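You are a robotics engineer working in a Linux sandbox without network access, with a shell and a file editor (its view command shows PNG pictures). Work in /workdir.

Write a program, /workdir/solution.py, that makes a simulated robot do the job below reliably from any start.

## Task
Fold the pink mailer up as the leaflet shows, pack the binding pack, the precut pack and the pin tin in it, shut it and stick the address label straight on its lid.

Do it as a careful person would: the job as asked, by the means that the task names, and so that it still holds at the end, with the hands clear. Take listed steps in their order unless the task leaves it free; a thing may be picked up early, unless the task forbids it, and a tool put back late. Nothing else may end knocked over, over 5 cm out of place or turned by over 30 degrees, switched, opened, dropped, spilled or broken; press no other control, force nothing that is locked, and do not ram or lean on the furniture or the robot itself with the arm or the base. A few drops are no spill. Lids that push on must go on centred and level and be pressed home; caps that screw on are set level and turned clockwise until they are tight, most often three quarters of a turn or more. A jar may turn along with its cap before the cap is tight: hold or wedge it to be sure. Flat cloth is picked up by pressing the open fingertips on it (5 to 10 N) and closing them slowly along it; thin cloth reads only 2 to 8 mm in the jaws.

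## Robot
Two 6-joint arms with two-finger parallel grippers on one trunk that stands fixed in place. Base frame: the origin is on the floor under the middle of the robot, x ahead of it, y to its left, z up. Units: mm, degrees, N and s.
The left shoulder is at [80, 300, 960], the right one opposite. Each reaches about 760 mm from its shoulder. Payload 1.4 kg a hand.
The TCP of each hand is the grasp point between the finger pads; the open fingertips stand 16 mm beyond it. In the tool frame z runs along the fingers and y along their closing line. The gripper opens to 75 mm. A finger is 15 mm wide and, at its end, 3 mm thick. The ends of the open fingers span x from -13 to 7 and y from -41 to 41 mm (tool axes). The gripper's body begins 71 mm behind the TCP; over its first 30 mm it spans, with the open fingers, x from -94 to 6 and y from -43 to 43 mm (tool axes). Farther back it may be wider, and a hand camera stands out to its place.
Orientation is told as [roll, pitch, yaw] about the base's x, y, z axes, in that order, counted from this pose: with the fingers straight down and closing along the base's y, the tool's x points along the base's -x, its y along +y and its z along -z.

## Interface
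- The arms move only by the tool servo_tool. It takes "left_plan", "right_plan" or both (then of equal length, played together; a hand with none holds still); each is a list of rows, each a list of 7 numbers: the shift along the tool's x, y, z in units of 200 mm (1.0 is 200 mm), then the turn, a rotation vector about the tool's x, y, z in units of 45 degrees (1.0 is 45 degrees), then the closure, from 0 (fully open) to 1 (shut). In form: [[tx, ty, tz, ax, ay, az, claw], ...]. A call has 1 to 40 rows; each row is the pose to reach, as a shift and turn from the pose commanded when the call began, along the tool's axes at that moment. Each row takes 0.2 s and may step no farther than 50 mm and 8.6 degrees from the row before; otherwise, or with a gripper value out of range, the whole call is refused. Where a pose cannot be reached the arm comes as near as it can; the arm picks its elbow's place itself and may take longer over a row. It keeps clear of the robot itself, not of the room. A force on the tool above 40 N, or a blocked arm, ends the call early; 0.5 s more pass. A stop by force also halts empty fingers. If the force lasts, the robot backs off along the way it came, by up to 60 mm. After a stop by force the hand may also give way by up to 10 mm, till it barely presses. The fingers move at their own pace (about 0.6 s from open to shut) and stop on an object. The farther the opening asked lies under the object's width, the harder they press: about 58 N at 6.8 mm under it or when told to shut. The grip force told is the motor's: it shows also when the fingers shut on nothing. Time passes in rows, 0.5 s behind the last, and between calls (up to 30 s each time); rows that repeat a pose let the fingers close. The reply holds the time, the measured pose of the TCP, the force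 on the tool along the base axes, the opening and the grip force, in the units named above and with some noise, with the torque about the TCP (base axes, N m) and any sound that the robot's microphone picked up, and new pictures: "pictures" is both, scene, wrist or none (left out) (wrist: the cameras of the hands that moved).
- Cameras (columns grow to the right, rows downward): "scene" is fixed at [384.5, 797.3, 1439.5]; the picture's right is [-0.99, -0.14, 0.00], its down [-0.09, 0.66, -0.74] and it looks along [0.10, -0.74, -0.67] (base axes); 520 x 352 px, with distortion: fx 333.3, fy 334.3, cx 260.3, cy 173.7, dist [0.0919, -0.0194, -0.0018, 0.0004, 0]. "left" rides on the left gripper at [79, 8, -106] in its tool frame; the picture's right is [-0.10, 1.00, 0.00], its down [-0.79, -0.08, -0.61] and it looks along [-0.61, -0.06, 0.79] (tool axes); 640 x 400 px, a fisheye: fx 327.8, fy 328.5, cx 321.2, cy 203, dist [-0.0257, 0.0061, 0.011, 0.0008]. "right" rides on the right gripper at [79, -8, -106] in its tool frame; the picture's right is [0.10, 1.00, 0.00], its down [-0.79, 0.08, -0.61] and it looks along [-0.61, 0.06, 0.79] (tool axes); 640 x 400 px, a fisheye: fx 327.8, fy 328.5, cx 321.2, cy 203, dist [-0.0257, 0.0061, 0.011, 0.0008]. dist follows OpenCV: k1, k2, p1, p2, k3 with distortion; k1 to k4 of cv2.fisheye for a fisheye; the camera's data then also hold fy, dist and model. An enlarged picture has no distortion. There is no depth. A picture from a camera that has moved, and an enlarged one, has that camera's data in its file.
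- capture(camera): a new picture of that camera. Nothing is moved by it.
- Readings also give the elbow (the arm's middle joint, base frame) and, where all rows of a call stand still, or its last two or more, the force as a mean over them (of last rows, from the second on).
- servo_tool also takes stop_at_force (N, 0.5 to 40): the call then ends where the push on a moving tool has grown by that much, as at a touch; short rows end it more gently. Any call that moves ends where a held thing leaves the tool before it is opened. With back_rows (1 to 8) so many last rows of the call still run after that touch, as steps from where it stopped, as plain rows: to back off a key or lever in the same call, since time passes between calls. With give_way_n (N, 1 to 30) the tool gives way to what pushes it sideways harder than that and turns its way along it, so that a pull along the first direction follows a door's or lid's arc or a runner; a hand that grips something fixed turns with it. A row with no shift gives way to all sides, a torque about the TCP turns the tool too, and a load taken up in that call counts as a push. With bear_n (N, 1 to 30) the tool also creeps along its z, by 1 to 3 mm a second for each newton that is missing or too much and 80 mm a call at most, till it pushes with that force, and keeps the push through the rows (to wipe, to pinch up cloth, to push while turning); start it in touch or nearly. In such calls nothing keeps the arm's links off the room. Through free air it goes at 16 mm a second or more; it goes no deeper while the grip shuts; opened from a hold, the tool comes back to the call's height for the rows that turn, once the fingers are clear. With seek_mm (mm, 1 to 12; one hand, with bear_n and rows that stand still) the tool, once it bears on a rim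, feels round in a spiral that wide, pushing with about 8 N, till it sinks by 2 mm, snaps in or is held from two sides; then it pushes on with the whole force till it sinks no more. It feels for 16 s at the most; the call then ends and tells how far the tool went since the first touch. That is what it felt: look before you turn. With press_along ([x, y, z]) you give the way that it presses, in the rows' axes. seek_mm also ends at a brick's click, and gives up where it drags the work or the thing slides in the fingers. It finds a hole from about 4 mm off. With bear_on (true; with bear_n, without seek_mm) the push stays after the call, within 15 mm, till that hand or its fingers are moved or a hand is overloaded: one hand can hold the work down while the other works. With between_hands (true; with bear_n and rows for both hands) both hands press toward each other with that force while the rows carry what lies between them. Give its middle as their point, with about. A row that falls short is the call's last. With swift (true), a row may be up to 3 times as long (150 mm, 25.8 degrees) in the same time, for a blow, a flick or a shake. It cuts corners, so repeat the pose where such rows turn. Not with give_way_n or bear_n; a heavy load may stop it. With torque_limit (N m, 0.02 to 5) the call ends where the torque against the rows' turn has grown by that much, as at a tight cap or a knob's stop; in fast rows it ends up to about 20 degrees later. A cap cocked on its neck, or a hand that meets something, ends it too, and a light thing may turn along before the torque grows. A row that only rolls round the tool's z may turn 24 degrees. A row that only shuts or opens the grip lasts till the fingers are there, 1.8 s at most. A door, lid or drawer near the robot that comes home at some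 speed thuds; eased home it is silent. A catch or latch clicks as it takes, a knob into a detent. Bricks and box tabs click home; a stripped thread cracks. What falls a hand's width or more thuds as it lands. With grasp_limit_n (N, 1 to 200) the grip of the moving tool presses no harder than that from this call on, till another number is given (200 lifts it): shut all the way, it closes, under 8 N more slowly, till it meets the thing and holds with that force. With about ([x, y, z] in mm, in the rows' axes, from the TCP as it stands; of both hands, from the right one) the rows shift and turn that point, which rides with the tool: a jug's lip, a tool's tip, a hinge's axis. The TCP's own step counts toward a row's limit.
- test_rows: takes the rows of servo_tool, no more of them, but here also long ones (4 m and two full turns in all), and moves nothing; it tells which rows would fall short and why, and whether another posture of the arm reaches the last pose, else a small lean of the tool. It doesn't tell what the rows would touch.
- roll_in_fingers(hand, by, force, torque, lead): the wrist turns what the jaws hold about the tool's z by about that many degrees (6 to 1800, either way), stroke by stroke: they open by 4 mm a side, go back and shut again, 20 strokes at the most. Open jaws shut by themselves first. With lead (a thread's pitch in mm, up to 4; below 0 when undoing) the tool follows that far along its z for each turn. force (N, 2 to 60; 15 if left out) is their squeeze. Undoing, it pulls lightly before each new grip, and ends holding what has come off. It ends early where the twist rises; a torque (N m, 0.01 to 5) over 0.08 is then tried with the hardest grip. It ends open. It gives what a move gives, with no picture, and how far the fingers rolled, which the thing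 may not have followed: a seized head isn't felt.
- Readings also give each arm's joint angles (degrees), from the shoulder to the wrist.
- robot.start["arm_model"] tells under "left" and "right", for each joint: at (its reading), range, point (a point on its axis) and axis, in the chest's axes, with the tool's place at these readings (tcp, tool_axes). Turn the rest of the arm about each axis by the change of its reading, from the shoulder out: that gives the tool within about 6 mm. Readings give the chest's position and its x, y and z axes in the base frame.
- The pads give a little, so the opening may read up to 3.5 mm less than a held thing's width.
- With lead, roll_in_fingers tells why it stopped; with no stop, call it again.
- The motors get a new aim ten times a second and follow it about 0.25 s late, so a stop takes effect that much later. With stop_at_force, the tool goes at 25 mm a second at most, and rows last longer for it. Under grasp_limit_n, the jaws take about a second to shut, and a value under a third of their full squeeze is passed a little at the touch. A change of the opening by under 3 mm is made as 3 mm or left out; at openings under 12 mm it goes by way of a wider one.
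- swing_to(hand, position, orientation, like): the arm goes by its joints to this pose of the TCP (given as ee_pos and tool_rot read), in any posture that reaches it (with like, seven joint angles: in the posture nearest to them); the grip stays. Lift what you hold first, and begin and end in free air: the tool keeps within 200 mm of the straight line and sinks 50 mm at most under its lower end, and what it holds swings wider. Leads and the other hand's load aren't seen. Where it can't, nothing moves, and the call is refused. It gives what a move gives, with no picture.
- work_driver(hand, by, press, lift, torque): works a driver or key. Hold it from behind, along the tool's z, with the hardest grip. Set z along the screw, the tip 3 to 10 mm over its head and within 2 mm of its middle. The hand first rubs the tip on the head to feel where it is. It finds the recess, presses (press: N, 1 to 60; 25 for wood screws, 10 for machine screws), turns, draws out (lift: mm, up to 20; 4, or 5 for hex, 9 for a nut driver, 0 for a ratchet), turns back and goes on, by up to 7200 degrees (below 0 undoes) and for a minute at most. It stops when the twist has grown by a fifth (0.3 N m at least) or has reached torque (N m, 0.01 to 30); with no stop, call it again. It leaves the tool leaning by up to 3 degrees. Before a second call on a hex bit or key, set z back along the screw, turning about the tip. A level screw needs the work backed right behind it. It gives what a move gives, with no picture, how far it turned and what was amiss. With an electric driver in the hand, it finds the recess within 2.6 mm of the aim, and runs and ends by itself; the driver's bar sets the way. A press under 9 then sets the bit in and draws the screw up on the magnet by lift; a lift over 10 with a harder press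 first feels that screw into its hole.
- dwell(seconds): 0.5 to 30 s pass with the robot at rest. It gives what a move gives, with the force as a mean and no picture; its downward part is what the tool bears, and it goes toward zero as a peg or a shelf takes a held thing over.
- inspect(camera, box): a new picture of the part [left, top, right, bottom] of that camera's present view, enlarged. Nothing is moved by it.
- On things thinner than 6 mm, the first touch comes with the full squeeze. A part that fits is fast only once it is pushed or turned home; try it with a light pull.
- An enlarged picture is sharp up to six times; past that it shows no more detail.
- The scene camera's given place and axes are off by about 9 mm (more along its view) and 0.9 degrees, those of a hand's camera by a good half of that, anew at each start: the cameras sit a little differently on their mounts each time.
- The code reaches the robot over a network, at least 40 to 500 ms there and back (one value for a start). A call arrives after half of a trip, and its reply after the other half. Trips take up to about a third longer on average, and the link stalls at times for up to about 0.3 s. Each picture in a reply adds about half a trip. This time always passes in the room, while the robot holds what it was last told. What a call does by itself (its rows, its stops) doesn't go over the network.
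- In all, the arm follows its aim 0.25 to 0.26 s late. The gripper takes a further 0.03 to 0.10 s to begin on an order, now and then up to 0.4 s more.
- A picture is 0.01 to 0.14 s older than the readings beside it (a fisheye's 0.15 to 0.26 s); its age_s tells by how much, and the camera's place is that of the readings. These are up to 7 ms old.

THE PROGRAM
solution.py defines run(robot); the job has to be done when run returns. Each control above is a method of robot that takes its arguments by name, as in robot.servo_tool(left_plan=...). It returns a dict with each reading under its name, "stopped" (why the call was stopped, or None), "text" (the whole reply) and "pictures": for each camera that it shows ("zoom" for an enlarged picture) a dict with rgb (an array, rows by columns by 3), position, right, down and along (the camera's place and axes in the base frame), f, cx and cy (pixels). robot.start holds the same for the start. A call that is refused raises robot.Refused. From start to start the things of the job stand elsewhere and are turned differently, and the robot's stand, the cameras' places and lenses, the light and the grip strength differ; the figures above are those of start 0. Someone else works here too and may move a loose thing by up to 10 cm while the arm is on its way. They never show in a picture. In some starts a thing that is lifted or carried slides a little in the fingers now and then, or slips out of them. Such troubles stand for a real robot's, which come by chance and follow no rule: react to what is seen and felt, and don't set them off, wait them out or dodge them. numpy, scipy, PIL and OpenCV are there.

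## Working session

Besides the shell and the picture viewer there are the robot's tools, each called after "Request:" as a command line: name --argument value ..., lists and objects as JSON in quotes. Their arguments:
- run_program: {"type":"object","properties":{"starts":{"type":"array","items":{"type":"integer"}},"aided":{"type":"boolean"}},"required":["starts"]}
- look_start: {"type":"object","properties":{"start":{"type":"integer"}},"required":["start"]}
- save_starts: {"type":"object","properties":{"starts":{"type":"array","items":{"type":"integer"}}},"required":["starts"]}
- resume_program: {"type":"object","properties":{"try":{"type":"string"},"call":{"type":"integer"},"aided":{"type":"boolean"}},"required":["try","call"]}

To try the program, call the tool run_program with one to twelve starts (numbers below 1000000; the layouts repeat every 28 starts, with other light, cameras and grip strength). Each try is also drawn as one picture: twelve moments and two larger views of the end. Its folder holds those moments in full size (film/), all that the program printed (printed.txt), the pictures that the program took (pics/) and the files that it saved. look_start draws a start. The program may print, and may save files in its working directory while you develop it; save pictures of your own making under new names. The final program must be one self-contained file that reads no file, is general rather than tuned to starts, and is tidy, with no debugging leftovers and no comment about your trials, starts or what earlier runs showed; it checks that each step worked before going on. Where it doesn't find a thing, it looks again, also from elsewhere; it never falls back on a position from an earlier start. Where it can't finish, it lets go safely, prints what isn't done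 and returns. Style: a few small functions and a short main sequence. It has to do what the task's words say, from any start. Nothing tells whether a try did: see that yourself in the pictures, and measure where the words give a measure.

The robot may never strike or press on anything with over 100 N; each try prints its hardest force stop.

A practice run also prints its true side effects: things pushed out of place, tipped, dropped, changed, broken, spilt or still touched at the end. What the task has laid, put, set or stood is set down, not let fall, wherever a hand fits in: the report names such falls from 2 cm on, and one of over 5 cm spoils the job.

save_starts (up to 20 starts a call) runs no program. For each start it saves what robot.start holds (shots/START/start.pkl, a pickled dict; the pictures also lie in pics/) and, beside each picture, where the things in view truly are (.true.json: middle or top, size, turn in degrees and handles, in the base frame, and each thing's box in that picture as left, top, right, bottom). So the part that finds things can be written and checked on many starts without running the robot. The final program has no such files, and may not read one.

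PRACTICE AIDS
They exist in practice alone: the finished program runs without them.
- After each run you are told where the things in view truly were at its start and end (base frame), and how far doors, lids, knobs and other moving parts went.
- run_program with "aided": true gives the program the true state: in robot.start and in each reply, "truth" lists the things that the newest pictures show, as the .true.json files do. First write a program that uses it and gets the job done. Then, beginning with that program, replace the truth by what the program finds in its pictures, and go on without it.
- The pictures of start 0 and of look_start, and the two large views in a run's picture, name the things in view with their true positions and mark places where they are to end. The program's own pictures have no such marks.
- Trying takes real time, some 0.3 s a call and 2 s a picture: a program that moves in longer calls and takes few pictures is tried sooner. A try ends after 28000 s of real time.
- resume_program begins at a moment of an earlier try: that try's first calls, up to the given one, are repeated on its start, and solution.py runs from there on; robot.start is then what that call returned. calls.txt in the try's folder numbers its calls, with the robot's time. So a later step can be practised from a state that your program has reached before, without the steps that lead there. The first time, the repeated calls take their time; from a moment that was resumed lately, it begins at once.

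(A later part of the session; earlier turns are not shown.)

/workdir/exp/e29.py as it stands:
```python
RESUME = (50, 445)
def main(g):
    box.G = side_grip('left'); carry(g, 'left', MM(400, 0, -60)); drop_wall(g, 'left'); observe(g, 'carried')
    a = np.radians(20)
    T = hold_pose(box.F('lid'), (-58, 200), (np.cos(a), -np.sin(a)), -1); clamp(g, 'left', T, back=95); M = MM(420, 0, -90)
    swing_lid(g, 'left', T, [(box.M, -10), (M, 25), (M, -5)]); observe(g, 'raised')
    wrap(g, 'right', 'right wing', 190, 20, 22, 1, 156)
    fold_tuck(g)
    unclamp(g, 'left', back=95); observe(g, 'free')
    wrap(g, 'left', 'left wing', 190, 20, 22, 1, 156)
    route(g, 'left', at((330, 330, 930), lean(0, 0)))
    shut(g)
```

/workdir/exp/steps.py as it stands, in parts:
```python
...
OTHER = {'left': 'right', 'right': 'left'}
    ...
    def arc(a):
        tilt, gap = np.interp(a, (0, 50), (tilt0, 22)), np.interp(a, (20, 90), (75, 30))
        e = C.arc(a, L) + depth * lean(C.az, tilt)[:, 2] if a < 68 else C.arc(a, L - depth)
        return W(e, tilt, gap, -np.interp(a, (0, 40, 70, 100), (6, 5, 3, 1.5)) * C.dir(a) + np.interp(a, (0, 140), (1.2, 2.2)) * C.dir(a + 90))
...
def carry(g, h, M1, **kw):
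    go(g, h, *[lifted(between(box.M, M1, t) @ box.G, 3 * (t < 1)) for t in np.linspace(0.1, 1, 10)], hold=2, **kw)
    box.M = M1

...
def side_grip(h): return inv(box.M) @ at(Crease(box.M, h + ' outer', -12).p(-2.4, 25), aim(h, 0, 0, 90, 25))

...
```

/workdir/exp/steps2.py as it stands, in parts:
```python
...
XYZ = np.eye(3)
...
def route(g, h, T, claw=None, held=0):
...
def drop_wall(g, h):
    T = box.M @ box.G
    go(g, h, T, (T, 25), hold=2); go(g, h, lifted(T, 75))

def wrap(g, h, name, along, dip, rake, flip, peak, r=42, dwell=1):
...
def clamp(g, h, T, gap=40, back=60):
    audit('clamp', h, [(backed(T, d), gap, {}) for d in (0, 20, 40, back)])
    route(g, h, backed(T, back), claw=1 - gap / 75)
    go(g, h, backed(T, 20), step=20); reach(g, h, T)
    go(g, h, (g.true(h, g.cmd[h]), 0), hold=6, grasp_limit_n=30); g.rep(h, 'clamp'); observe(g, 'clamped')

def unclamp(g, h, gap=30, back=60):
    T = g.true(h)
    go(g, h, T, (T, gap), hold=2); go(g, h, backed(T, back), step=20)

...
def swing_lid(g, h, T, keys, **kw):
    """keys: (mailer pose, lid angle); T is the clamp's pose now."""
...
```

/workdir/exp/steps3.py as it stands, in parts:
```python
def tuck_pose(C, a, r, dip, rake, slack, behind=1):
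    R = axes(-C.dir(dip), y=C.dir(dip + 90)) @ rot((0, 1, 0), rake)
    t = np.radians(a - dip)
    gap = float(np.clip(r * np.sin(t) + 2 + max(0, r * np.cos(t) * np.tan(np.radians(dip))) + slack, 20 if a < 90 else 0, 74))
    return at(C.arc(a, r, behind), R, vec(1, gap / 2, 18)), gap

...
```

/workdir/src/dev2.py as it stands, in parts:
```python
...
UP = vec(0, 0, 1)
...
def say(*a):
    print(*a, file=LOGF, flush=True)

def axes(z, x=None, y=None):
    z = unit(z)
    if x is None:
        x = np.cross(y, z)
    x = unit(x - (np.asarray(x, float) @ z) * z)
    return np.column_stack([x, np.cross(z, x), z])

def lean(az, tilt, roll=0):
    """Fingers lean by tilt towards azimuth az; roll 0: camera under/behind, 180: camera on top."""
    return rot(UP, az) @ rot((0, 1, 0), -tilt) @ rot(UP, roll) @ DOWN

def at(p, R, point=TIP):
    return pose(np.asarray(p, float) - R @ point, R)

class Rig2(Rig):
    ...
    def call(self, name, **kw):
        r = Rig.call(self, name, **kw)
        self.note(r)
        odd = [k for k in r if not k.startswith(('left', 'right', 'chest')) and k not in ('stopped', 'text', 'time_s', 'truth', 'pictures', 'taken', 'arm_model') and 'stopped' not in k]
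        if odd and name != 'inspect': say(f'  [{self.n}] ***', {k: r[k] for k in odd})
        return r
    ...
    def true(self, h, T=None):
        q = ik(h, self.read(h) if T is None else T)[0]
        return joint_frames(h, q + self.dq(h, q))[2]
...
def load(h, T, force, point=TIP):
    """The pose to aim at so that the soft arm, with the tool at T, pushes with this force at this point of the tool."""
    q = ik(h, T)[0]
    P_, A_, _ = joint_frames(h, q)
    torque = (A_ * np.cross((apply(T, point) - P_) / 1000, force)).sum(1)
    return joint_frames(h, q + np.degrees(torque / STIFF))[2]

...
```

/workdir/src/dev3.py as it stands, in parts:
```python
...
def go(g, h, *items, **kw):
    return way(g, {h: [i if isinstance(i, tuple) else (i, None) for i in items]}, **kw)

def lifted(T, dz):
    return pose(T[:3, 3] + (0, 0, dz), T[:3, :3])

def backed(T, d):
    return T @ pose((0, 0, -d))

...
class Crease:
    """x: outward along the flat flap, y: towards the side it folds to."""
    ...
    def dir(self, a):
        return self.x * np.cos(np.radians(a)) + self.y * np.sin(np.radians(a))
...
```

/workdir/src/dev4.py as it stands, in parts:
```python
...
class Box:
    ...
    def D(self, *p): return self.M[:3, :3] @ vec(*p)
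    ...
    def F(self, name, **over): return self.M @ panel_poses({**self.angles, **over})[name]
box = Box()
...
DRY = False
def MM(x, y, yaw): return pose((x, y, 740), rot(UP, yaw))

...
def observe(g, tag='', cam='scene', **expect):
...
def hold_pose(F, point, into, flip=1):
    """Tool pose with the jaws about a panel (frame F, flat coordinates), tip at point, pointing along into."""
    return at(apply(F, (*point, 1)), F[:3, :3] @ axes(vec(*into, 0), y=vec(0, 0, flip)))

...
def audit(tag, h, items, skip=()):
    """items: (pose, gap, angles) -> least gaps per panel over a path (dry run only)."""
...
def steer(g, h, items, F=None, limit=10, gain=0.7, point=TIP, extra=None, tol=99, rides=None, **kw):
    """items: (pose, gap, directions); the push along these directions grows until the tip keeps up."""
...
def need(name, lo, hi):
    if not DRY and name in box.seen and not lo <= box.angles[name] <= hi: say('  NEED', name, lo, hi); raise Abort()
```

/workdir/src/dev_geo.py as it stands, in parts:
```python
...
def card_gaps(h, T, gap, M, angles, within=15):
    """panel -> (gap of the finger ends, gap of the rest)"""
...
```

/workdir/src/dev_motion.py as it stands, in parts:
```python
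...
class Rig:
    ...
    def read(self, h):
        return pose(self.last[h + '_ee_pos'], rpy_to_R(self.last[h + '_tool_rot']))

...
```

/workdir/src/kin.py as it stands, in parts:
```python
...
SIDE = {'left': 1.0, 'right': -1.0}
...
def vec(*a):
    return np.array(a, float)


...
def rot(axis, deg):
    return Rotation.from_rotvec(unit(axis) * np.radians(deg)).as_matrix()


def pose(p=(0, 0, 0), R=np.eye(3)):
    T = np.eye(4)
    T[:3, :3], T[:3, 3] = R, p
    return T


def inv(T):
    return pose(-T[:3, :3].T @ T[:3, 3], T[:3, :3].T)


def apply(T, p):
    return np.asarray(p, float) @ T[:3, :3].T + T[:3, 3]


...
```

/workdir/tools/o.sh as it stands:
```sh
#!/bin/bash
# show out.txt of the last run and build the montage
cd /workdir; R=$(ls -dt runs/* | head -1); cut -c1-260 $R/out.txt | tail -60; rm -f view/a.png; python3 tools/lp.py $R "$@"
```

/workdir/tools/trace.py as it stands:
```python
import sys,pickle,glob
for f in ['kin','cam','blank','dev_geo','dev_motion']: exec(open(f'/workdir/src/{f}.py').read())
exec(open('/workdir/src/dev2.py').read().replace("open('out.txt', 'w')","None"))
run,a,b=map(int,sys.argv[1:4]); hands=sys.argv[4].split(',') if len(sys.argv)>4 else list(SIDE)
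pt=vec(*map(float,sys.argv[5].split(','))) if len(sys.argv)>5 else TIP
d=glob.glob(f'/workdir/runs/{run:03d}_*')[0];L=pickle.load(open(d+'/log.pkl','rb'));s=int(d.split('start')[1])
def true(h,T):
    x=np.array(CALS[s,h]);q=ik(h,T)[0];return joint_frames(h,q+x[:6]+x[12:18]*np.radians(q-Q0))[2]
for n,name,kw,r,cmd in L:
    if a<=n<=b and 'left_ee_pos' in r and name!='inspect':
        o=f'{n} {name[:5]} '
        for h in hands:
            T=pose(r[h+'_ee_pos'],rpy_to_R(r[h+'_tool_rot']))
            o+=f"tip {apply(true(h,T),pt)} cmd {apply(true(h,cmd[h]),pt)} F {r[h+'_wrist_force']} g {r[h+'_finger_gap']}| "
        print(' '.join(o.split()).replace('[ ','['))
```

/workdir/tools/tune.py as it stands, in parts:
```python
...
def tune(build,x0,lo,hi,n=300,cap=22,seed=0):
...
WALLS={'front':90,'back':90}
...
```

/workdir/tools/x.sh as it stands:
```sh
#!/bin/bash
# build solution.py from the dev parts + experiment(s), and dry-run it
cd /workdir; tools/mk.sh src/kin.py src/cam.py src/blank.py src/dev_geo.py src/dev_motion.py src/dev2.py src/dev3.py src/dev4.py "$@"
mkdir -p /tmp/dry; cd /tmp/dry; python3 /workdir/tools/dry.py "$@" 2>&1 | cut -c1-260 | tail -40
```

```bash
cd /workdir && sed -i 's/M = MM(420, 0, -90)/M = MM(410, 0, -90)/; s/(M, 25), (M, -5)/(M, 30), (M, 0)/' exp/e29.py && tools/x.sh exp/steps.py exp/steps2.py exp/steps3.py exp/e29.py
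```

```text
   audit clamp left {'left wing': (18, 6)}
   audit right wing right {'right wing': (4, 4)}
   audit right wing right {'right wing': (0, 0), 'lid': (0, 0), 'tuck': (6, 1)}
   audit tuck right {'tuck': (4, 5)}
   audit tuck right {'tuck': (0, 0), 'lid': (0, 0)}
   !! [473] line [8, 13, 33] right ik 4 q=[ 14.  44.  45.  84.  54. -73.]
   !! [475] line [8, 14] right ik 1 q=[ 22.  51.  33.  84.  55. -64.]
   !! [476] line [8, 17] right ik 2 q=[ 22.  48.  37.  82.  55. -63.]
   !! [477] line [8, 17] right ik 5 q=[ 22.  46.  42.  80.  56. -63.]
   audit left wing left {'left wing': (4, 3)}
   audit left wing left {'left wing': (0, 0), 'tuck': (0, 0), 'lid': (0, 0)}
   audit lid 15 right {'lid': (0, 2), 'tuck': (0, 2)}
   audit lid 30 right {'lid': (0, 4), 'tuck': (0, 4)}
   audit lid 42 right {'lid': (0, 6), 'tuck': (0, 6)}
   audit lid 52 right {'lid': (0, 7), 'tuck': (0, 7)}
   audit lid 58 right {'lid': (0, 8), 'tuck': (0, 8)}
   audit lid 63 right {'lid': (0, 9), 'tuck': (0, 9)}
   audit lid 68 right {'lid': (0, 10), 'tuck': (0, 10)}
```

```bash
cd /workdir && cat > /tmp/t3.py <<'EOF'
exec(open('/workdir/tools/tune.py').read())
exec(open('/workdir/exp/steps2.py').read())
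exec(open('/workdir/exp/steps3.py').read())
def wing_pose(h,C,a,r,dip,rake,flip,slack):
    side = flip * -SIDE[h]
    R = axes(-C.dir(dip), y=side * C.dir(dip + 90)) @ rot((0, 1, 0), rake)
    p = C.arc(a, r, 2); gap = float(np.clip((p - C.o) @ C.dir(dip + 90) + 1 + slack, 20, 74))
    return at(p, R, vec(1, side * gap / 2, 18)), gap
for flip in (1,-1):
  for cf in (1,-1):
    def build(x):
        X,lid,rho,s,u,trake,tdip,along,dip,rake,cu,crho=x;out=[];M=MM(X,0,-90);box.M=M
        A={**WALLS,'lid':lid}
        H=hold_pose(box.F('lid',**A),(-58,s),(np.cos(np.radians(rho)),-np.sin(np.radians(rho))),-1)
        out.append(dict(h='left',T=H,gap=2,M=M,angles={**A,'tuck':135},skip=['left wing','lid']))
        C=Crease(M,'tuck',u,A)
        for a,r,sl in ((-15,42,25),(45,40,25),(100,36,20),(140,36,0)):
            T,gap=tuck_pose(C,a,r,tdip,trake,sl)
            out.append(dict(h='right',T=T,gap=gap,M=M,angles={**A,'tuck':max(a,0)},skip=['tuck','lid'],other=H))
        A['tuck']=88
        K=hold_pose(box.F('tuck',**A),(cu,247),(-np.sin(np.radians(crho)),-np.cos(np.radians(crho))),cf)
        out.append(dict(h='right',T=K,gap=30,M=M,angles={**A,'right wing':95,'left wing':120},skip=['tuck'],other=H,free=['lid']))
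        for h,o in (('right',H),('left',K)):
            C=Crease(M,h+' wing',along,A)
            for a,sl in ((-15,28),(60,28),(110,25),(152,0)):
                T,gap=wing_pose(h,C,a,42,dip,rake*flip,flip,sl)
                out.append(dict(h=h,T=T,gap=gap,M=M,angles={**A,h+' wing':max(a,0)},skip=[h+' wing','lid'],other=o))
        return out
    print(flip,cf,end=' ');tune(build,[410,5,20,195,42,-30,0,185,20,15,40,20],[390,-10,0,175,0,-40,-15,175,5,-10,0,-10],[450,15,35,205,50,0,5,200,30,30,60,45],n=110)
EOF
time python3 /tmp/t3.py
```

```text
1 1 [390.  -2.  31. 188.  35. -34.   5. 181.   5.  27.  37.  -2.] -0.0 {'tuck': 0, 'ik4': 17}
1 -1 [431.   0.  18. 195.  24. -38.   5. 186.  15.   7.   1.  -6.] -0.5 {'ik5': 14, 'tuck': 0, 'ik4': 8}
-1 1 [450.   5.  26. 178.  38. -30.   5. 177.   5.  30.  12.  -4.] -2.4 {'tuck': 0, 'ik4': 8, 'left wing': 17, 'ik6': 1}
-1 -1 [450.   1.  34. 186.  38. -40.   5. 178.   5.  30.  29. -10.] -2.6 {'tuck': 0, 'ik4': 6, 'right wing': 15, 'ik6': 1}
real	1m14.400s
user	1m13.426s
sys	0m0.155s
```

```bash
cd /workdir && cat >> /tmp/t3.py <<'EOF'
EOF
sed -e 's/^    print(flip,cf,end.*$/    if (flip,cf)==(1,1):\n      for X in ([410,0,20,188,35,-30,0,181,15,22,37,15],[410,0,20,188,35,-30,0,181,15,0,37,15]):\n        for it in build(X): print(it["h"],ik(it["h"],it["T"])[0],np.round(it["T"][:3,[0,2]].T.ravel(),2)*10,card_gaps(it["h"],it["T"],it["gap"],it["M"],it["angles"]))/' /tmp/t3.py > /tmp/t4.py; python3 /tmp/t4.py | cut -c1-220
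```

```text
left [ 11.6  34.5 102.2  14.3  23.  -58.9] [-0.   3.4 -9.4  0.  -9.4 -3.4] {'lid': (0, 0), 'tuck': (0, 0), 'left wing': (0, 0)}
right [ 26.2  50.4  34.1  81.2  63.3 -60.4] [ 0.  -8.7 -5.  -0.   5.  -8.7] {'tuck': (3, 8)}
right [ 27.4  40.7  53.9  70.5  63.6 -59.1] [ 0.  -8.7 -5.  -0.   5.  -8.7] {'tuck': (0, 13)}
right [ 27.8  38.   66.2  60.7  63.8 -58.7] [ 0.  -8.7 -5.  -0.   5.  -8.7] {'tuck': (0, 24)}
right [ 28.1  37.3  72.4  55.1  63.8 -58.4] [ 0.  -8.7 -5.  -0.   5.  -8.7] {'lid': (0, 0), 'tuck': (0, 0)}
right [ 51.3  37.9 138.5 -84.  126.3 -88.1] [ 2.6 -9.7 -0.1  9.7  2.6 -0.3] {'lid': (9, 40), 'tuck': (13, 13)}
right [  3.5  29.3 113.1  -0.5  28.4 -48.3] [-1.  -3.6 -9.3  2.4  9.  -3.7] {'right wing': (0, 5)}
right [  5.7  24.2 122.1  -7.6  29.9 -44.7] [-1.  -3.6 -9.3  2.4  9.  -3.7] {'right wing': (0, 13)}
right [ 11.   25.  122.6 -14.9  33.5 -37.6] [-1.  -3.6 -9.3  2.4  9.  -3.7] {'tuck': (14, 11), 'right wing': (0, 19)}
right [ 15.2  26.3 121.7 -19.3  36.7 -32.8] [-1.  -3.6 -9.3  2.4  9.  -3.7] {'lid': (0, 0), 'tuck': (12, 0), 'right wing': (0, 0)}
left [  3.5  29.3 113.1  -0.5  28.4 -48.3] [-1.   3.6 -9.3  2.4 -9.  -3.7] {'left wing': (0, 5)}
left [  5.7  24.2 122.1  -7.6  29.9 -44.7] [-1.   3.6 -9.3  2.4 -9.  -3.7] {'left wing': (0, 13)}
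left [ 11.   25.  122.6 -14.9  33.5 -37.6] [-1.   3.6 -9.3  2.4 -9.  -3.7] {'tuck': (14, 11), 'left wing': (0, 19)}
left [ 15.2  26.3 121.7 -19.3  36.7 -32.8] [-1.   3.6 -9.3  2.4 -9.  -3.7] {'lid': (0, 0), 'tuck': (12, 0), 'left wing': (0, 0)}
left [ 11.6  34.5 102.2  14.3  23.  -58.9] [-0.   3.4 -9.4  0.  -9.4 -3.4] {'lid': (0, 0), 'tuck': (0, 0), 'left wing': (0, 0)}
right [ 26.2  50.4  34.1  81.2  63.3 -60.4] [ 0.  -8.7 -5.  -0.   5.  -8.7] {'tuck': (3, 8)}
right [ 27.4  40.7  53.9  70.5  63.6 -59.1] [ 0.  -8.7 -5.  -0.   5.  -8.7] {'tuck': (0, 13)}
right [ 27.8  38.   66.2  60.7  63.8 -58.7] [ 0.  -8.7 -5.  -0.   5.  -8.7] {'tuck': (0, 24)}
right [ 28.1  37.3  72.4  55.1  63.8 -58.4] [ 0.  -8.7 -5.  -0.   5.  -8.7] {'lid': (0, 0), 'tuck': (0, 0)}
right [ 51.3  37.9 138.5 -84.  126.3 -88.1] [ 2.6 -9.7 -0.1  9.7  2.6 -0.3] {'lid': (9, 40), 'tuck': (13, 13)}
right [ -0.8  46.7 124.4 -81.1  14.2   0. ] [ -0.   -0.  -10.    2.6   9.7  -0. ] {'right wing': (2, 14)}
right [  1.1  44.2 132.2 -86.4  16.1   0. ] [ -0.   -0.  -10.    2.6   9.7  -0. ] {'right wing': (0, 24)}
right [  6.6  44.4 131.6 -86.   21.6   0. ] [ -0.   -0.  -10.    2.6   9.7  -0. ] {'right wing': (0, 32)}
right [ 11.   44.8 130.2 -85.   26.    0. ] [ -0.   -0.  -10.    2.6   9.7  -0. ] {'lid': (0, 1), 'tuck': (20, 11), 'right wing': (0, 1)}
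left [ -0.8  46.7 124.4 -81.1  14.2   0. ] [ -0.   -0.  -10.    2.6  -9.7  -0. ] {'left wing': (2, 14)}
left [  1.1  44.2 132.2 -86.4  16.1   0. ] [ -0.   -0.  -10.    2.6  -9.7  -0. ] {'left wing': (0, 24)}
left [  6.6  44.4 131.6 -86.   21.6   0. ] [ -0.   -0.  -10.    2.6  -9.7  -0. ] {'left wing': (0, 32)}
left [ 11.   44.8 130.2 -85.   26.    0. ] [ -0.   -0.  -10.    2.6  -9.7  -0. ] {'lid': (0, 1), 'tuck': (20, 11), 'left wing': (0, 1)}
```

```bash
cd /workdir && cat > /tmp/t3.py <<'EOF'
exec(open('/workdir/tools/tune.py').read())
exec(open('/workdir/exp/steps2.py').read())
exec(open('/workdir/exp/steps3.py').read())
def wing_pose(h,C,a,r,dip,rake,flip,slack):
    side = flip * -SIDE[h]
    R = axes(-C.dir(dip), y=side * C.dir(dip + 90)) @ rot((0, 1, 0), rake)
    p = C.arc(a, r, 2); gap = float(np.clip((p - C.o) @ C.dir(dip + 90) + 1 + slack, 20, 74))
    return at(p, R, vec(1, side * gap / 2, 18)), gap
def clampH(A,rho,s): return hold_pose(box.F('lid',**A),(-60,s),(np.cos(np.radians(rho)),-np.sin(np.radians(rho))),-1)
def b1(x):
    X,lid,rho,s,u,trake,tdip=x;out=[];M=MM(X,0,-90);box.M=M
    A={**WALLS,'lid':lid};H=clampH(A,rho,s)
    out.append(dict(h='left',T=H,gap=2,M=M,angles={**A,'tuck':135},skip=['left wing','lid']))
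    C=Crease(M,'tuck',u,A)
    for a,r,sl in ((-15,42,25),(45,40,25),(100,36,20),(140,36,0)):
        T,gap=tuck_pose(C,a,r,tdip,trake,sl)
        out.append(dict(h='right',T=T,gap=gap,M=M,angles={**A,'tuck':max(a,0)},skip=['tuck','lid'],other=H))
    box.M=M=MM(400,0,-60);A['lid']=-45;out.append(dict(h='left',T=clampH(A,rho,s),gap=40,M=M,angles=A,skip=['left wing','lid']))
    return out
x=tune(b1,[410,5,15,175,35,-30,0],[390,-10,0,155,0,-40,-15],[450,20,35,205,50,0,5],n=150)
for cf in (1,-1):
    def build(y):
        X,lid,along,dip,rake,cu,crho=y;out=[];M=MM(X,0,-90);box.M=M
        A={**WALLS,'lid':lid,'tuck':86};H=clampH(A,x[2],x[3])
        K=hold_pose(box.F('tuck',**A),(cu,252),(-np.sin(np.radians(crho)),-np.cos(np.radians(crho))),cf)
        out.append(dict(h='right',T=K,gap=40,M=M,angles={**A,'right wing':95,'left wing':120},skip=['tuck','lid'],other=H))
        out.append(dict(h='left',T=H,gap=2,M=M,angles=A,skip=['left wing','lid']))
        for h,o in (('right',H),('left',K)):
            C=Crease(M,h+' wing',along,A)
            for a,sl in ((-15,28),(110,25),(152,0)):
                T,gap=wing_pose(h,C,a,42,dip,rake,1,sl)
                out.append(dict(h=h,T=T,gap=gap,M=M,angles={**A,h+' wing':max(a,0)},skip=[h+' wing','lid'],other=o))
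        return out
    print(cf,end=' ');tune(build,[x[0],-12,181,15,15,30,10],[x[0]-1,-25,175,5,5,0,-10],[x[0]+1,10,200,30,30,50,45],n=100)
EOF
time python3 /tmp/t3.py
```

```text
[390.  20.  12. 155.   6. -24. -12.] 11.6 {'ik5': 16, 'tuck': 13, 'table': 20, 'ik4': 19}
1 [389.  -0. 186.   8.  30.  19.   0.] -0.1 {'ik4': 21, 'ik5': 13, 'tuck': 0}
-1 [390.  -1. 198.  17.  20.  19. -10.] -0.2 {'ik4': 17, 'ik5': 13, 'tuck': 0}
real	0m29.411s
user	0m29.337s
sys	0m0.051s
```

```bash
cd /workdir && sed -i 's/^x=tune(b1.*$/x=[395,15,12,160]/; s/\[x\[0\],-12,181,15,15,30,10\],\[x\[0\]-1,-25,175,5,5,0,-10\],\[x\[0\]+1,10,200,30,30,50,45\],n=100/[x[0],-12,174,20,8,20,0],[x[0]-1,-30,165,5,0,0,-20],[x[0]+30,10,200,35,30,50,45],n=160/' /tmp/t3.py && python3 /tmp/t3.py
```

```text
1 [406.  -8. 170.  14.   3.  24.  22.] 11.1 {'ik4': 20, 'ik5': 12, 'tuck': 17, 'table': 20}
-1 [414.  -4. 172.  15.   4.   7.   1.] 10.5 {'ik4': 19, 'right wing': 21, 'ik5': 12, 'tuck': 14}
```

```bash
cd /workdir && cat > exp/steps3.py <<'EOF'
def tuck_pose(C, a, r, dip, rake, slack, behind=1):
    R = axes(-C.dir(dip), y=C.dir(dip + 90)) @ rot((0, 1, 0), rake)
    t = np.radians(a - dip)
    gap = float(np.clip(r * np.sin(t) + 2 + max(0, r * np.cos(t) * np.tan(np.radians(dip))) + slack, 20 if a < 90 else 0, 74))
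    return at(C.arc(a, r, behind), R, vec(1, gap / 2, 18)), gap

def fold_tuck(g, peak=140, h='right', u=25, dip=-5, rake=-27):
    M0 = box.M; C = Crease(box.M, 'tuck', u, box.angles)
    angles = [0, 15, 30, 45, 60, 75, 90, 105, 120, 130, peak]
    P = lambda a, slack, behind=1: tuck_pose(C, a, np.interp(a, (0, 90), (44, 42)), dip, rake, slack, behind)
    path = [P(a, np.interp(a, (100, 130), (22, 0)), np.interp(a, (0, 90), (6, 1))) for a in angles]
    e0 = P(-20, 28); entry = [(pose(box.D(90, 0, 0)) @ e0[0], e0[1]), e0]
    audit('tuck', h, [(*p, {}) for p in entry]); audit('tuck', h, [(*p, {'tuck': a}) for p, a in zip(path, angles)])
    route(g, h, entry[0][0], claw=1 - entry[0][1] / 75)
    go(g, h, *entry, step=20)
    f = None; rides = OTHER[h], g.true(OTHER[h])
    for k in range(0, len(path), 3):
        f = steer(g, h, [(*p, [C.dir(a + 90), C.dir(a)]) for p, a in zip(path[k:k + 3], angles[k:k + 3])], f, limit=6, rides=rides, tol=4); observe(g, f'tuck {angles[k:k + 3][-1]}', tuck=peak); box.M = M0
    need('tuck', 110, 180)
    g.call('dwell', seconds=30)
    leave = [P(peak - 20, 22), P(95, 25), P(70, 25)]
    go(g, h, *leave, (backed(leave[-1][0], 30), 70), step=15); observe(g, 'free', tuck=84)

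def lid_finger(l, tilt, gap, back, u=35, rake=-18):
    """The rear finger on the lid's outside."""
    p = apply(box.F('lid', lid=l), (u, 235.1 - back, -0.5))
    R = rot(box.D(1, 0, 0), tilt) @ axes(-UP, y=-box.D(0, 1, 0)) @ rot((0, 1, 0), rake)
    return at(p, R, vec(1, -gap / 2, 18))

def shut(g, h='right'):
    M0 = box.M; l0 = box.angles['lid']
    route(g, h, lifted(lid_finger(l0 - 14, 0, 0, 18), 35), claw=1)
    go(g, h, lid_finger(l0 - 14, 0, 0, 18), *[lid_finger(l, 0, 0, 18) for l in np.arange(l0, 56, 8)], step=15); observe(g, 'pushed', lid=52); box.M = M0
    go(g, h, *[lid_finger(l, 0, 0, 18) for l in (45, 35, 25, 15, 5)], lifted(lid_finger(5, 0, 0, 18), 45), step=15); observe(g, 'rest', lid=25); box.M = M0
    l0 = box.angles['lid']
    go(g, h, (lifted(lid_finger(l0 - 6, 0, 74, 14), 40), 74), hold=2)
    f = None
    keys = [(l0 - 6, 0, 74, 14), (l0 + 5, 3, 74, 14), (42, 15, 74, 14), (50, 26, 62, 14), (54, 33, 45, 14), (58, 38, 36, 14), (63, 43, 34, 14), (68, 47, 34, 14),
            (70, 44, 42, 14), (73, 34, 50, 14), (76, 22, 55, 14), (80, 10, 55, 16), (86, 0, 50, 16), (90, 0, 50, 16)]
    for l, tilt, gap, back in keys:
        T = lid_finger(l, tilt, gap, back); e = vec(1, -gap / 2, 18)
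        if DRY:
            p = apply(inv(box.F('lid', lid=l)), apply(T, (1, gap / 2, 18))) - (0, 235.1, 1)
            say('   lid', l, 'lead at', np.degrees(np.arctan2(p[2], p[1])).round(), np.hypot(p[1], p[2]).round(), card_gaps(h, T, gap, box.M, {**box.angles, 'lid': l}))
        f = steer(g, h, [(T, gap, XYZ)], f, limit=6, point=e, tol=3, step=15); observe(g, f'lid {l}', lid=l); box.M = M0
    for F in (8, 14):
        go(g, h, (load(h, T, (0, 0, -F), e), gap), hold=2); observe(g, f'press {F}'); box.M = M0
    go(g, h, T, lifted(T, 60), step=15); observe(g, 'off')
    g.call('dwell', seconds=30); observe(g, 'later')
EOF
cat > exp/e29.py <<'EOF'
RESUME = (50, 445)
def main(g):
    box.G = side_grip('left'); carry(g, 'left', MM(400, 0, -60)); drop_wall(g, 'left'); observe(g, 'carried')
    a = np.radians(12)
    T = hold_pose(box.F('lid'), (-60, 165), (np.cos(a), -np.sin(a)), -1); clamp(g, 'left', T, back=95); M = MM(402, 0, -90)
    T = swing_lid(g, 'left', T, [(box.M, -10), (M, 15)]); observe(g, 'raised')
    fold_tuck(g)
    route(g, 'right', at((380, -230, 930), lean(0, 0)))
    swing_lid(g, 'left', T, [(box.M, -8)]); observe(g, 'upright')
    wrap(g, 'right', 'right wing', 174, 18, 12, 1, 150)
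    a = np.radians(20)
    clamp(g, 'right', hold_pose(box.F('tuck'), (24, 252), (-np.sin(a), -np.cos(a)), 1), back=55)
    unclamp(g, 'left', back=95); observe(g, 'free')
    wrap(g, 'left', 'left wing', 174, 18, 12, 1, 150)
    route(g, 'left', at((360, 420, 930), lean(0, 0)))
    unclamp(g, 'right', back=55); observe(g, 'free')
    shut(g)
EOF
tools/x.sh exp/steps.py exp/steps2.py exp/steps3.py exp/e29.py
```

```text
   audit clamp left {'left wing': (18, 0)}
   audit tuck right {'tuck': (8, 12)}
   audit tuck right {'tuck': (0, 2), 'lid': (0, 2)}
   audit right wing right {'right wing': (5, 4)}
   audit right wing right {'right wing': (0, 0), 'lid': (0, 0), 'tuck': (22, 4)}
   route right room 14 want 15 via 2
   !! [477] line [10, 75, 33] right ik 2 q=[  9. -44. 106.  86.  88.   9.]
   audit clamp right {}
   audit left wing left {'left wing': (4, 4)}
   audit left wing left {'left wing': (0, 0), 'lid': (0, 0), 'tuck': (22, 4)}
   route right room 4 want 7 via 1
  UNREACH right [ 29.6  64.3  13.8  92.8  74.4 -59.1] -8.626262146945407
ABORT
```

```bash
cd /workdir && python3 - <<'EOF'
s=open('exp/steps3.py').read()
s=s.replace("route(g, h, lifted(lid_finger(l0 - 14, 0, 0, 18), 35), claw=1)","route(g, h, lifted(lid_finger(l0 - 14, 18, 0, 18), 35), claw=1)")
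s=s.replace("go(g, h, lid_finger(l0 - 14, 0, 0, 18), *[lid_finger(l, 0, 0, 18) for l in np.arange(l0, 56, 8)], step=15)","go(g, h, lid_finger(l0 - 14, 18, 0, 18), *[lid_finger(l, 12, 0, 18) for l in np.arange(l0, 56, 8)], step=15)")
s=s.replace("go(g, h, *[lid_finger(l, 0, 0, 18) for l in (45, 35, 25, 15, 5)], lifted(lid_finger(5, 0, 0, 18), 45), step=15)","go(g, h, *[lid_finger(l, 12, 0, 18) for l in (45, 35, 25, 15, 5)], lifted(lid_finger(5, 12, 0, 18), 45), step=15)")
open('exp/steps3.py','w').write(s)
s=open('exp/e29.py').read()
s=s.replace("at((380, -230, 930), lean(0, 0))","at((400, -260, 900), lean(20, 20))").replace("at((360, 420, 930), lean(0, 0))","at((400, 380, 900), lean(0, 10))")
open('exp/e29.py','w').write(s)
EOF
tools/x.sh exp/steps.py exp/steps2.py exp/steps3.py exp/e29.py
```

```text
   audit clamp left {'left wing': (18, 0)}
   audit tuck right {'tuck': (8, 12)}
   audit tuck right {'tuck': (0, 2), 'lid': (0, 2)}
   audit right wing right {'right wing': (5, 4)}
   audit right wing right {'right wing': (0, 0), 'lid': (0, 0), 'tuck': (22, 4)}
   audit clamp right {}
   audit left wing left {'left wing': (4, 4)}
   audit left wing left {'left wing': (0, 0), 'lid': (0, 0), 'tuck': (22, 4)}
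   lid 19 lead at 83.0 69.0 {'lid': (0, 15), 'tuck': (4, 15)}
   lid 30 lead at 74.0 68.0 {'lid': (0, 17), 'tuck': (6, 17)}
   lid 42 lead at 74.0 68.0 {'lid': (0, 17), 'tuck': (6, 17)}
   lid 50 lead at 80.0 57.0 {'lid': (0, 16), 'tuck': (1, 16)}
   lid 54 lead at 88.0 41.0 {'lid': (0, 16), 'tuck': (0, 16)}
   lid 58 lead at 94.0 33.0 {'lid': (0, 15), 'tuck': (0, 15)}
   lid 63 lead at 95.0 31.0 {'lid': (0, 15), 'tuck': (0, 15)}
   lid 68 lead at 94.0 31.0 {'front': (12, 36), 'lid': (0, 16), 'tuck': (0, 16)}
   lid 70 lead at 84.0 37.0 {'front': (6, 37), 'lid': (0, 17), 'tuck': (0, 17)}
   lid 73 lead at 66.0 41.0 {'lid': (0, 19), 'tuck': (8, 19)}
   lid 76 lead at 47.0 44.0 {'lid': (0, 23), 'tuck': (11, 23)}
   lid 80 lead at 27.0 40.0 {'lid': (0, 27), 'tuck': (14, 27)}
   lid 86 lead at 5.0 34.0 {'lid': (0, 28)}
   lid 90 lead at -1.0 34.0 {'lid': (0, 29)}
```

```bash
cd /workdir && python3 - <<'EOF'
s=open('exp/steps3.py').read()
a=s.index("    keys = [(l0 - 6"); b=s.index("    for l, tilt, gap, back in keys")
s=s[:a]+"""    keys = [(l0 - 4, 0, 74, 26), (l0 + 6, 0, 74, 26), (42, 6, 74, 26), (48, 12, 45, 26), (52, 24, 37, 26), (56, 35, 34, 26), (60, 41, 34, 26), (64, 45, 34, 26), (68, 48, 34, 26),
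            (70, 38, 38, 26), (72, 28, 46, 26), (75, 16, 52, 26), (80, 6, 55, 26), (86, 0, 55, 26), (90, 0, 55, 26)]
"""+s[b:]
s=s.replace("lifted(lid_finger(l0 - 6, 0, 74, 14), 40)","lifted(lid_finger(l0 - 4, 0, 74, 26), 50)")
open('exp/steps3.py','w').write(s)
EOF
tools/x.sh exp/steps.py exp/steps2.py exp/steps3.py exp/e29.py | tail -16
```

```text
   lid 21 lead at 91.0 68.0 {'lid': (0, 10), 'tuck': (8, 10)}
   lid 31 lead at 80.0 64.0 {'lid': (0, 14), 'tuck': (7, 14)}
   lid 42 lead at 74.0 61.0 {'lid': (0, 16), 'tuck': (9, 17)}
   lid 48 lead at 90.0 35.0 {'lid': (0, 16), 'tuck': (0, 17)}
   lid 52 lead at 106.0 33.0 {'lid': (0, 13), 'tuck': (0, 13)}
   lid 56 lead at 115.0 34.0 {'lid': (0, 10), 'tuck': (0, 9)}
   lid 60 lead at 117.0 35.0 {'lid': (0, 9), 'tuck': (0, 8)}
   lid 64 lead at 117.0 35.0 {'lid': (0, 9), 'tuck': (0, 8)}
   lid 68 lead at 116.0 34.0 {'front': (13, 25), 'lid': (0, 9), 'tuck': (0, 8)}
   lid 70 lead at 102.0 32.0 {'front': (8, 31), 'lid': (0, 15), 'tuck': (0, 15)}
   lid 72 lead at 81.0 33.0 {'front': (7, 38), 'lid': (0, 19), 'tuck': (0, 20)}
   lid 75 lead at 55.0 32.0 {'lid': (0, 24), 'tuck': (13, 26)}
   lid 80 lead at 29.0 30.0 {'lid': (0, 27)}
   lid 86 lead at 7.0 29.0 {'lid': (0, 28)}
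   lid 90 lead at -1.0 29.0 {'lid': (0, 29)}
```

Request:
resume_program --try "050_start19" --call 445 --aided true

```text
start 19: the program ran to its end; ended at 1192 s after 197 calls; force stops 0; side effects: swap box on the floor; picture: runs/053_start19/film.png
truly, at the start (base frame, mm): pink mailer middle [411.0, 90.0, 741.0], turned -89.0 degrees; binding pack middle [485.0, -311.0, 748.0], turned 176.0 degrees; pink mailer inside top [415.0, 90.0, 742.0], turned -89.0 degrees; precut pack middle [427.0, 412.0, 748.0], turned -58.0 degrees; pin tin middle [625.0, 305.0, 748.0], turned 48.0 degrees; address label middle [595.0, -123.0, 815.0], turned -109.0 degrees; pink mailer left front ear middle [321.0, 205.0, 741.0], turned to -0.0 degrees (shut 90.0, open 0.0); pink mailer right front ear middle [324.0, -28.0, 741.0], turned to -0.0 degrees (shut 90.0, open 0.0); pink mailer left outer wall middle [409.0, 214.0, 741.0], turned to -0.0 degrees (shut 90.0, open 0.0); pink mailer left wall top middle [409.0, 247.0, 741.0], turned to 0.0 degrees (shut 90.0, open 0.0); pink mailer right wall top middle [413.0, -68.0, 741.0], turned to 0.0 degrees (shut 90.0, open 0.0); pink mailer right inner wall middle [413.0, -101.0, 741.0], turned to 0.0 degrees (shut 90.0, open 0.0); pink mailer front wall middle [321.0, 88.0, 741.0], turned to 0.0 degrees (shut 90.0, open 0.0); pink mailer right outer wall middle [412.0, -35.0, 741.0], turned to -0.0 degrees (shut 90.0, open 0.0); pink mailer left inner wall middle [408.0, 280.0, 741.0], turned to 0.0 degrees (shut 90.0, open 0.0); pink mailer left back ear middle [497.0, 208.0, 741.0], turned to 0.0 degrees (shut 90.0, open 0.0)
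truly, at the end (base frame, mm): pink mailer middle [332.0, -70.0, 59.0], turned -83.0 degrees; binding pack middle [395.0, -64.0, 10.0], turned 8.0 degrees; pink mailer inside top [333.0, -70.0, 56.0], turned -83.0 degrees; precut pack middle [371.0, -8.0, 10.0], turned 6.0 degrees; pin tin middle [436.0, -120.0, 10.0], turned -177.0 degrees; address label middle [595.0, -123.0, 815.0], turned -109.0 degrees; label feeder middle [631.0, -135.0, 777.0], turned -109.0 degrees
truly, parts that move: pink mailer left front ear turns from 90 (shut) to 0 (open) degrees: -0 at the start, -0 to 89.5 on the way, 89.5 at the end; pink mailer right front ear turns from 90 (shut) to 0 (open) degrees: -0 at the start, -0 to -0 on the way, -0 at the end; pink mailer left outer wall turns from 90 (shut) to 0 (open) degrees: -0 at the start, -0 to 89.7 on the way, 89.6 at the end; pink mailer left wall top turns from 90 (shut) to 0 (open) degrees: 0 at the start, 0 to 88.2 on the way, 87.7 at the end; pink mailer right wall top turns from 90 (shut) to 0 (open) degrees: 0 at the start, 0 to 88.7 on the way, 88.3 at the end; pink mailer right inner wall turns from 90 (shut) to 0 (open) degrees: 0 at the start, 0 to 91.7 on the way, 91.2 at the end; pink mailer front wall turns from 90 (shut) to 0 (open) degrees: 0 at the start, 0 to 91.2 on the way, 91.2 at the end; pink mailer right outer wall turns from 90 (shut) to 0 (open) degrees: -0 at the start, -0 to 89.6 on the way, 89.6 at the end
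```

```bash
cd /workdir && tools/o.sh 8 0.3
```

```text
[449] carried [398, -4, 741] -60 tilt 0 lid=-45
[456] clamp left tip [447.3  92.7 836.4] aim [448.1  93.2 832.8] F [0.0, -0.5, 2.1] gap 1.6 []
[457] clamped [397, -5, 742] -61 tilt 1 lid=-43 e[-0.2 -0.7  0.8] f[ 0.5 -1.  -0.4]
[460] raised [405, -3, 741] -89 tilt 0 lid=13 e[ 0.7  0.5 -1.3] f[ 0.2 -0.1 -0.2]
[469] tuck 30 [404, -3, 742] -91 tilt 1 lid=14 tuck=16 e[3.9 0.6] f[1.8 1.8]
[476] tuck 75 [402, -3, 741] -90 tilt 0 lid=14 tuck=62 e[ 1.2 -1. ] f[ 1.8 -1.1]
[483] tuck 120 [405, -4, 741] -89 tilt 0 lid=14 tuck=111 e[-1.9  3.7] f[2.8 0.5]
[488] tuck 140 [406, -3, 741] -89 tilt 0 lid=14 tuck=131 e[-0.6  2.1] f[2.3 1.7]
[491] free [407, -3, 741] -90 tilt 0 lid=14 tuck=79
[496] upright [406, -3, 742] -90 tilt 0 lid=-8 tuck=79 e[ 0.5  0.6 -1.3] f[ 0.1  0.  -0.2]
[503] right wing 30 [406, -2, 742] -91 tilt 1 lid=-9 tuck=79 rw=26 e[2.6 0.7] f[0.9 1.3]
[507] right wing 75 [405, -2, 742] -91 tilt 1 lid=-9 tuck?=79 rw=70 e[-1.  -1.3] f[ 0.9 -0.1]
[511] right wing 120 [406, -2, 742] -90 tilt 0 lid=-8 tuck?=79 rw=109 e[0.7 1.3] f[ 1.8 -0.5]
[515] right wing 150 [406, -2, 742] -90 tilt 0 lid=-8 tuck=79 rw=142 e[-1.6  1.6] f[1.  0.5]
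[518] free [407, -1, 741] -90 tilt 0 lid=-8 tuck=79 rw=84
[525] clamp right tip [467.5 -23.8 924.5] aim [467.8 -23.6 922.5] F [-0.1, -0.4, -0.8] gap 1.2 []
[526] clamped [407, -1, 741] -90 tilt 0 lid=-8 tuck=79 rw=84 e[-0.2 -0.5 -0.9] f[ 2.2  0.8 -0.7]
[529] free [408, -2, 741] -90 tilt 0 lid=-8 tuck=78 rw=84
[536] left wing 30 [407, -2, 741] -90 tilt 0 lw=22 lid=-8 tuck=79 rw=84 e[2.5 0.5] f[0.6 0.8]
[540] left wing 75 [403, -2, 741] -89 tilt 0 lw=72 lid=-11 tuck=81 rw=84 e[-1.1 -3.1] f[ 1.4 -1. ]
[544] left wing 120 [406, -3, 741] -90 tilt 0 lw=121 lid=-9 tuck=80 rw=84 e[-0.2  3.3] f[ 2.2 -1. ]
[549] left wing 150 [409, -3, 741] -90 tilt 0 lw=150 lid=-8 tuck=78 rw=84 e[ 0.4 -0.2] f[1.5 0.8]
[552] free [409, -3, 741] -90 tilt 0 lw=90 lid=-8 tuck=78 rw=84
[557] free [409, -3, 741] -90 tilt 0 lw=90 lid=-8 tuck=78 rw=84
[562] pushed [406, -2, 741] -91 tilt 0 lw=90 lid=42 tuck=78 rw=88
[564] rest [392, 0, 741] -98 tilt 0 lw=90 lid=7 tuck=78 rw=84
[567] lid 3.0 [392, 0, 741] -98 tilt 0 lw=90 lid=8 tuck=103 rw=84 e[ 0.9  0.3 -2. ] f[ 0.3  0.2 -0.6]
[570] lid 13.0 [392, -1, 741] -98 tilt 0 lw=90 lid=15 tuck=99 rw=84 e[-0.1  0.1  1.6] f[-0.3 -0.2  0.7]
[573] lid 42 [391, -1, 741] -99 tilt 0 lw=90 lid=25 tuck=79 rw=84 e[-2.4 -1.2 -0.9] f[-1.2 -0.5  1. ]
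[578] lid 48 [378, 5, 741] -100 tilt 0 lw=90 lid=13 tuck=102 rw=84 e[-6.5 -2.7 -9.4] f[-0.8  0.2 -5.9]
[583] lid 52 [379, 5, 751] -100 tilt 9 lw=90 lid=35 tuck=104 rw=87 e[-4.8 -3.7 -5.9] f[-1.2 -0.5 -5.9]
[588] lid 56 [380, 5, 755] -100 tilt 14 lw=90 lid=50 tuck=105 rw=88 e[-1.5 -3.1 -1.2] f[-3.4 -2.8 -4.1]
[593] lid 60 [380, 5, 755] -100 tilt 14 lw=90 lid=56 tuck=106 rw=88 e[-1.  -3.3 -3. ] f[-1.2 -3.  -5.1]
[598] lid 64 [380, 4, 754] -100 tilt 13 lw=90 lid=61 tuck=106 rw=88 e[-1.9 -3.1 -4.8] f[ 0.3 -2.1 -5.6]
[603] lid 68 [386, 2, 751] -100 tilt 10 back=86 lw=90 lid=62 tuck=107 rw=88 e[-2.6 -2.4 -5.5] f[ 0.4 -1.3 -5.8]
[608] lid 70 [386, 3, 758] -102 tilt 17 lw=90 lid=61 tuck=106 rw=88 e[ -9.   -2.2 -10.1] f[-4.2 -1.2 -4.1]
[613] lid 72 [384, 6, 760] -103 tilt 19 lw=90 lid=56 tuck=105 rw=88 e[-19.1  -2.5 -20.4] f[-3.   0.7 -5.2]
[618] lid 75 [362, 23, 775] -100 tilt 36 lw=90 lid=61 tuck=106 rw=88 e[-24.5 -15.6 -23.4] f[-3.5 -1.3 -4.7]
[623] lid 80 [358, 24, 781] -99 tilt 44 back=86 lw=90 lid=63 tuck=105 rw=88 e[-33.8 -14.  -25.8] f[-3.6 -0.7 -4.7]
[628] lid 86 [354, 25, 785] -98 tilt 50 back=84 lw=90 lid=65 tuck=105 rw=88 e[-37.5 -14.6 -27.4] f[-3.1 -0.4 -5.1]
[633] lid 90 [354, 25, 785] -98 tilt 50 back=84 lw=90 lid=65 tuck=106 rw=88 e[-37.6 -14.6 -30.8] f[-2.2  0.  -5.6]
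  ( stopped in row 3 (right hand): the held thing left the tool; the comma )
  [635] *** {'heard': 'thud, thud'}
[636] press 8 [331, -70, 59] -83 tilt 89 lw?=90 lid?=-27 tuck?=12 rw?=84
[638] press 14 [332, -70, 59] -83 tilt 90 lw?=90 lid?=-27 tuck?=12 rw?=84
[640] off [332, -70, 59] -83 tilt 90 lw?=90 lid?=-27 tuck?=12 rw?=84
[642] later [332, -70, 59] -83 tilt 90 lw?=90 lid?=-27 tuck?=12 rw?=84
43 (1408, 720)
```

View /workdir/view/a.png

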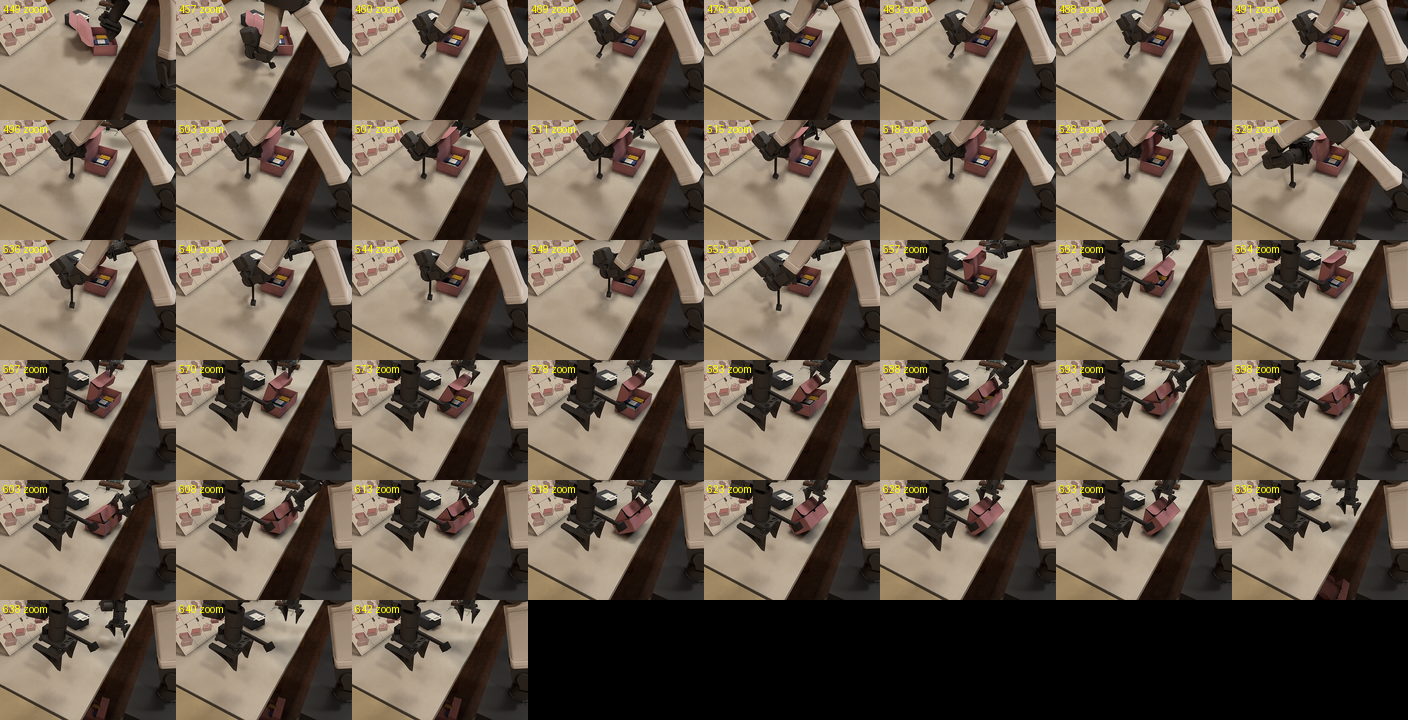

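```bash
cd /workdir
cat tools/lp.py | head -30; python3 tools/lp.py runs/053_start19 3 0.8 562 564 567; python3 tools/trace.py 053 557 567 right
```

```text
# montage of logged pictures: lp.py RUN cols scale n1 n2 ... (call numbers; ranges a-b)
import sys,pickle,glob
from PIL import Image, ImageDraw
run=glob.glob(f'/workdir/runs/{int(sys.argv[1]):03d}_*')[0] if sys.argv[1].isdigit() else (sorted(glob.glob('/workdir/runs/*'))[-1] if sys.argv[1]=='last' else sys.argv[1])
cols=int(sys.argv[2]);sc=float(sys.argv[3])
want=[]
for a in sys.argv[4:]:
    if '-' in a: x,y=a.split('-');want+=list(range(int(x),int(y)+1))
    else: want.append(int(a))
L=pickle.load(open(run+'/log.pkl','rb'))
ims=[]
for e in L:
    if want and e[0] not in want: continue
    for c,p in (e[3].get('pictures') or {}).items():
        i=Image.fromarray(p['rgb'])
        if c in('left','right') or (c=='zoom' and e[2].get('camera')!='scene'): i=i.rotate(180)
        s=sc*min(640/i.width,400/i.height)
        i=i.resize((int(i.width*s),int(i.height*s)),Image.LANCZOS)
        ImageDraw.Draw(i).text((3,3),f'{e[0]} {c}',fill=(255,255,0));ims.append(i)
w=max(i.width for i in ims);h=max(i.height for i in ims)
M=Image.new('RGB',(w*min(cols,len(ims)),h*((len(ims)+cols-1)//cols)))
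for k,i in enumerate(ims): M.paste(i,((k%cols)*w,(k//cols)*h))
M.save('/workdir/view/a.png');print(len(ims),M.size)
3 (1413, 320)
558 servo tip [485.3 -48.8 962.2] cmd [488.2 -48.8 962.3] F [-0.5, 0.2, 0.2] g 0.0|
559 servo tip [502.3 -38. 927.8] cmd [505. -38. 927.1] F [-3.5, -3.0, -1.0] g 0.0|
560 swing tip [502.2 -38. 928. ] cmd [505. -38. 927.1] F [-1.1, -0.6, -0.7] g 0.0|
561 servo tip [400.5 -37.3 870. ] cmd [396.7 -38. 868.5] F [5.7, 2.2, 1.0] g 0.0|
563 servo tip [457.1 -38.4 939.1] cmd [457.9 -38. 944.2] F [-0.3, -1.4, -1.1] g 0.0|
565 servo tip [423.8 -38.6 942.4] cmd [424.8 -38. 941.5] F [-0.4, -0.9, -0.3] g 74.5|
566 servo tip [423.8 -38.5 893.3] cmd [424.8 -37.9 891.5] F [2.8, 1.4, 1.5] g 74.5|
```

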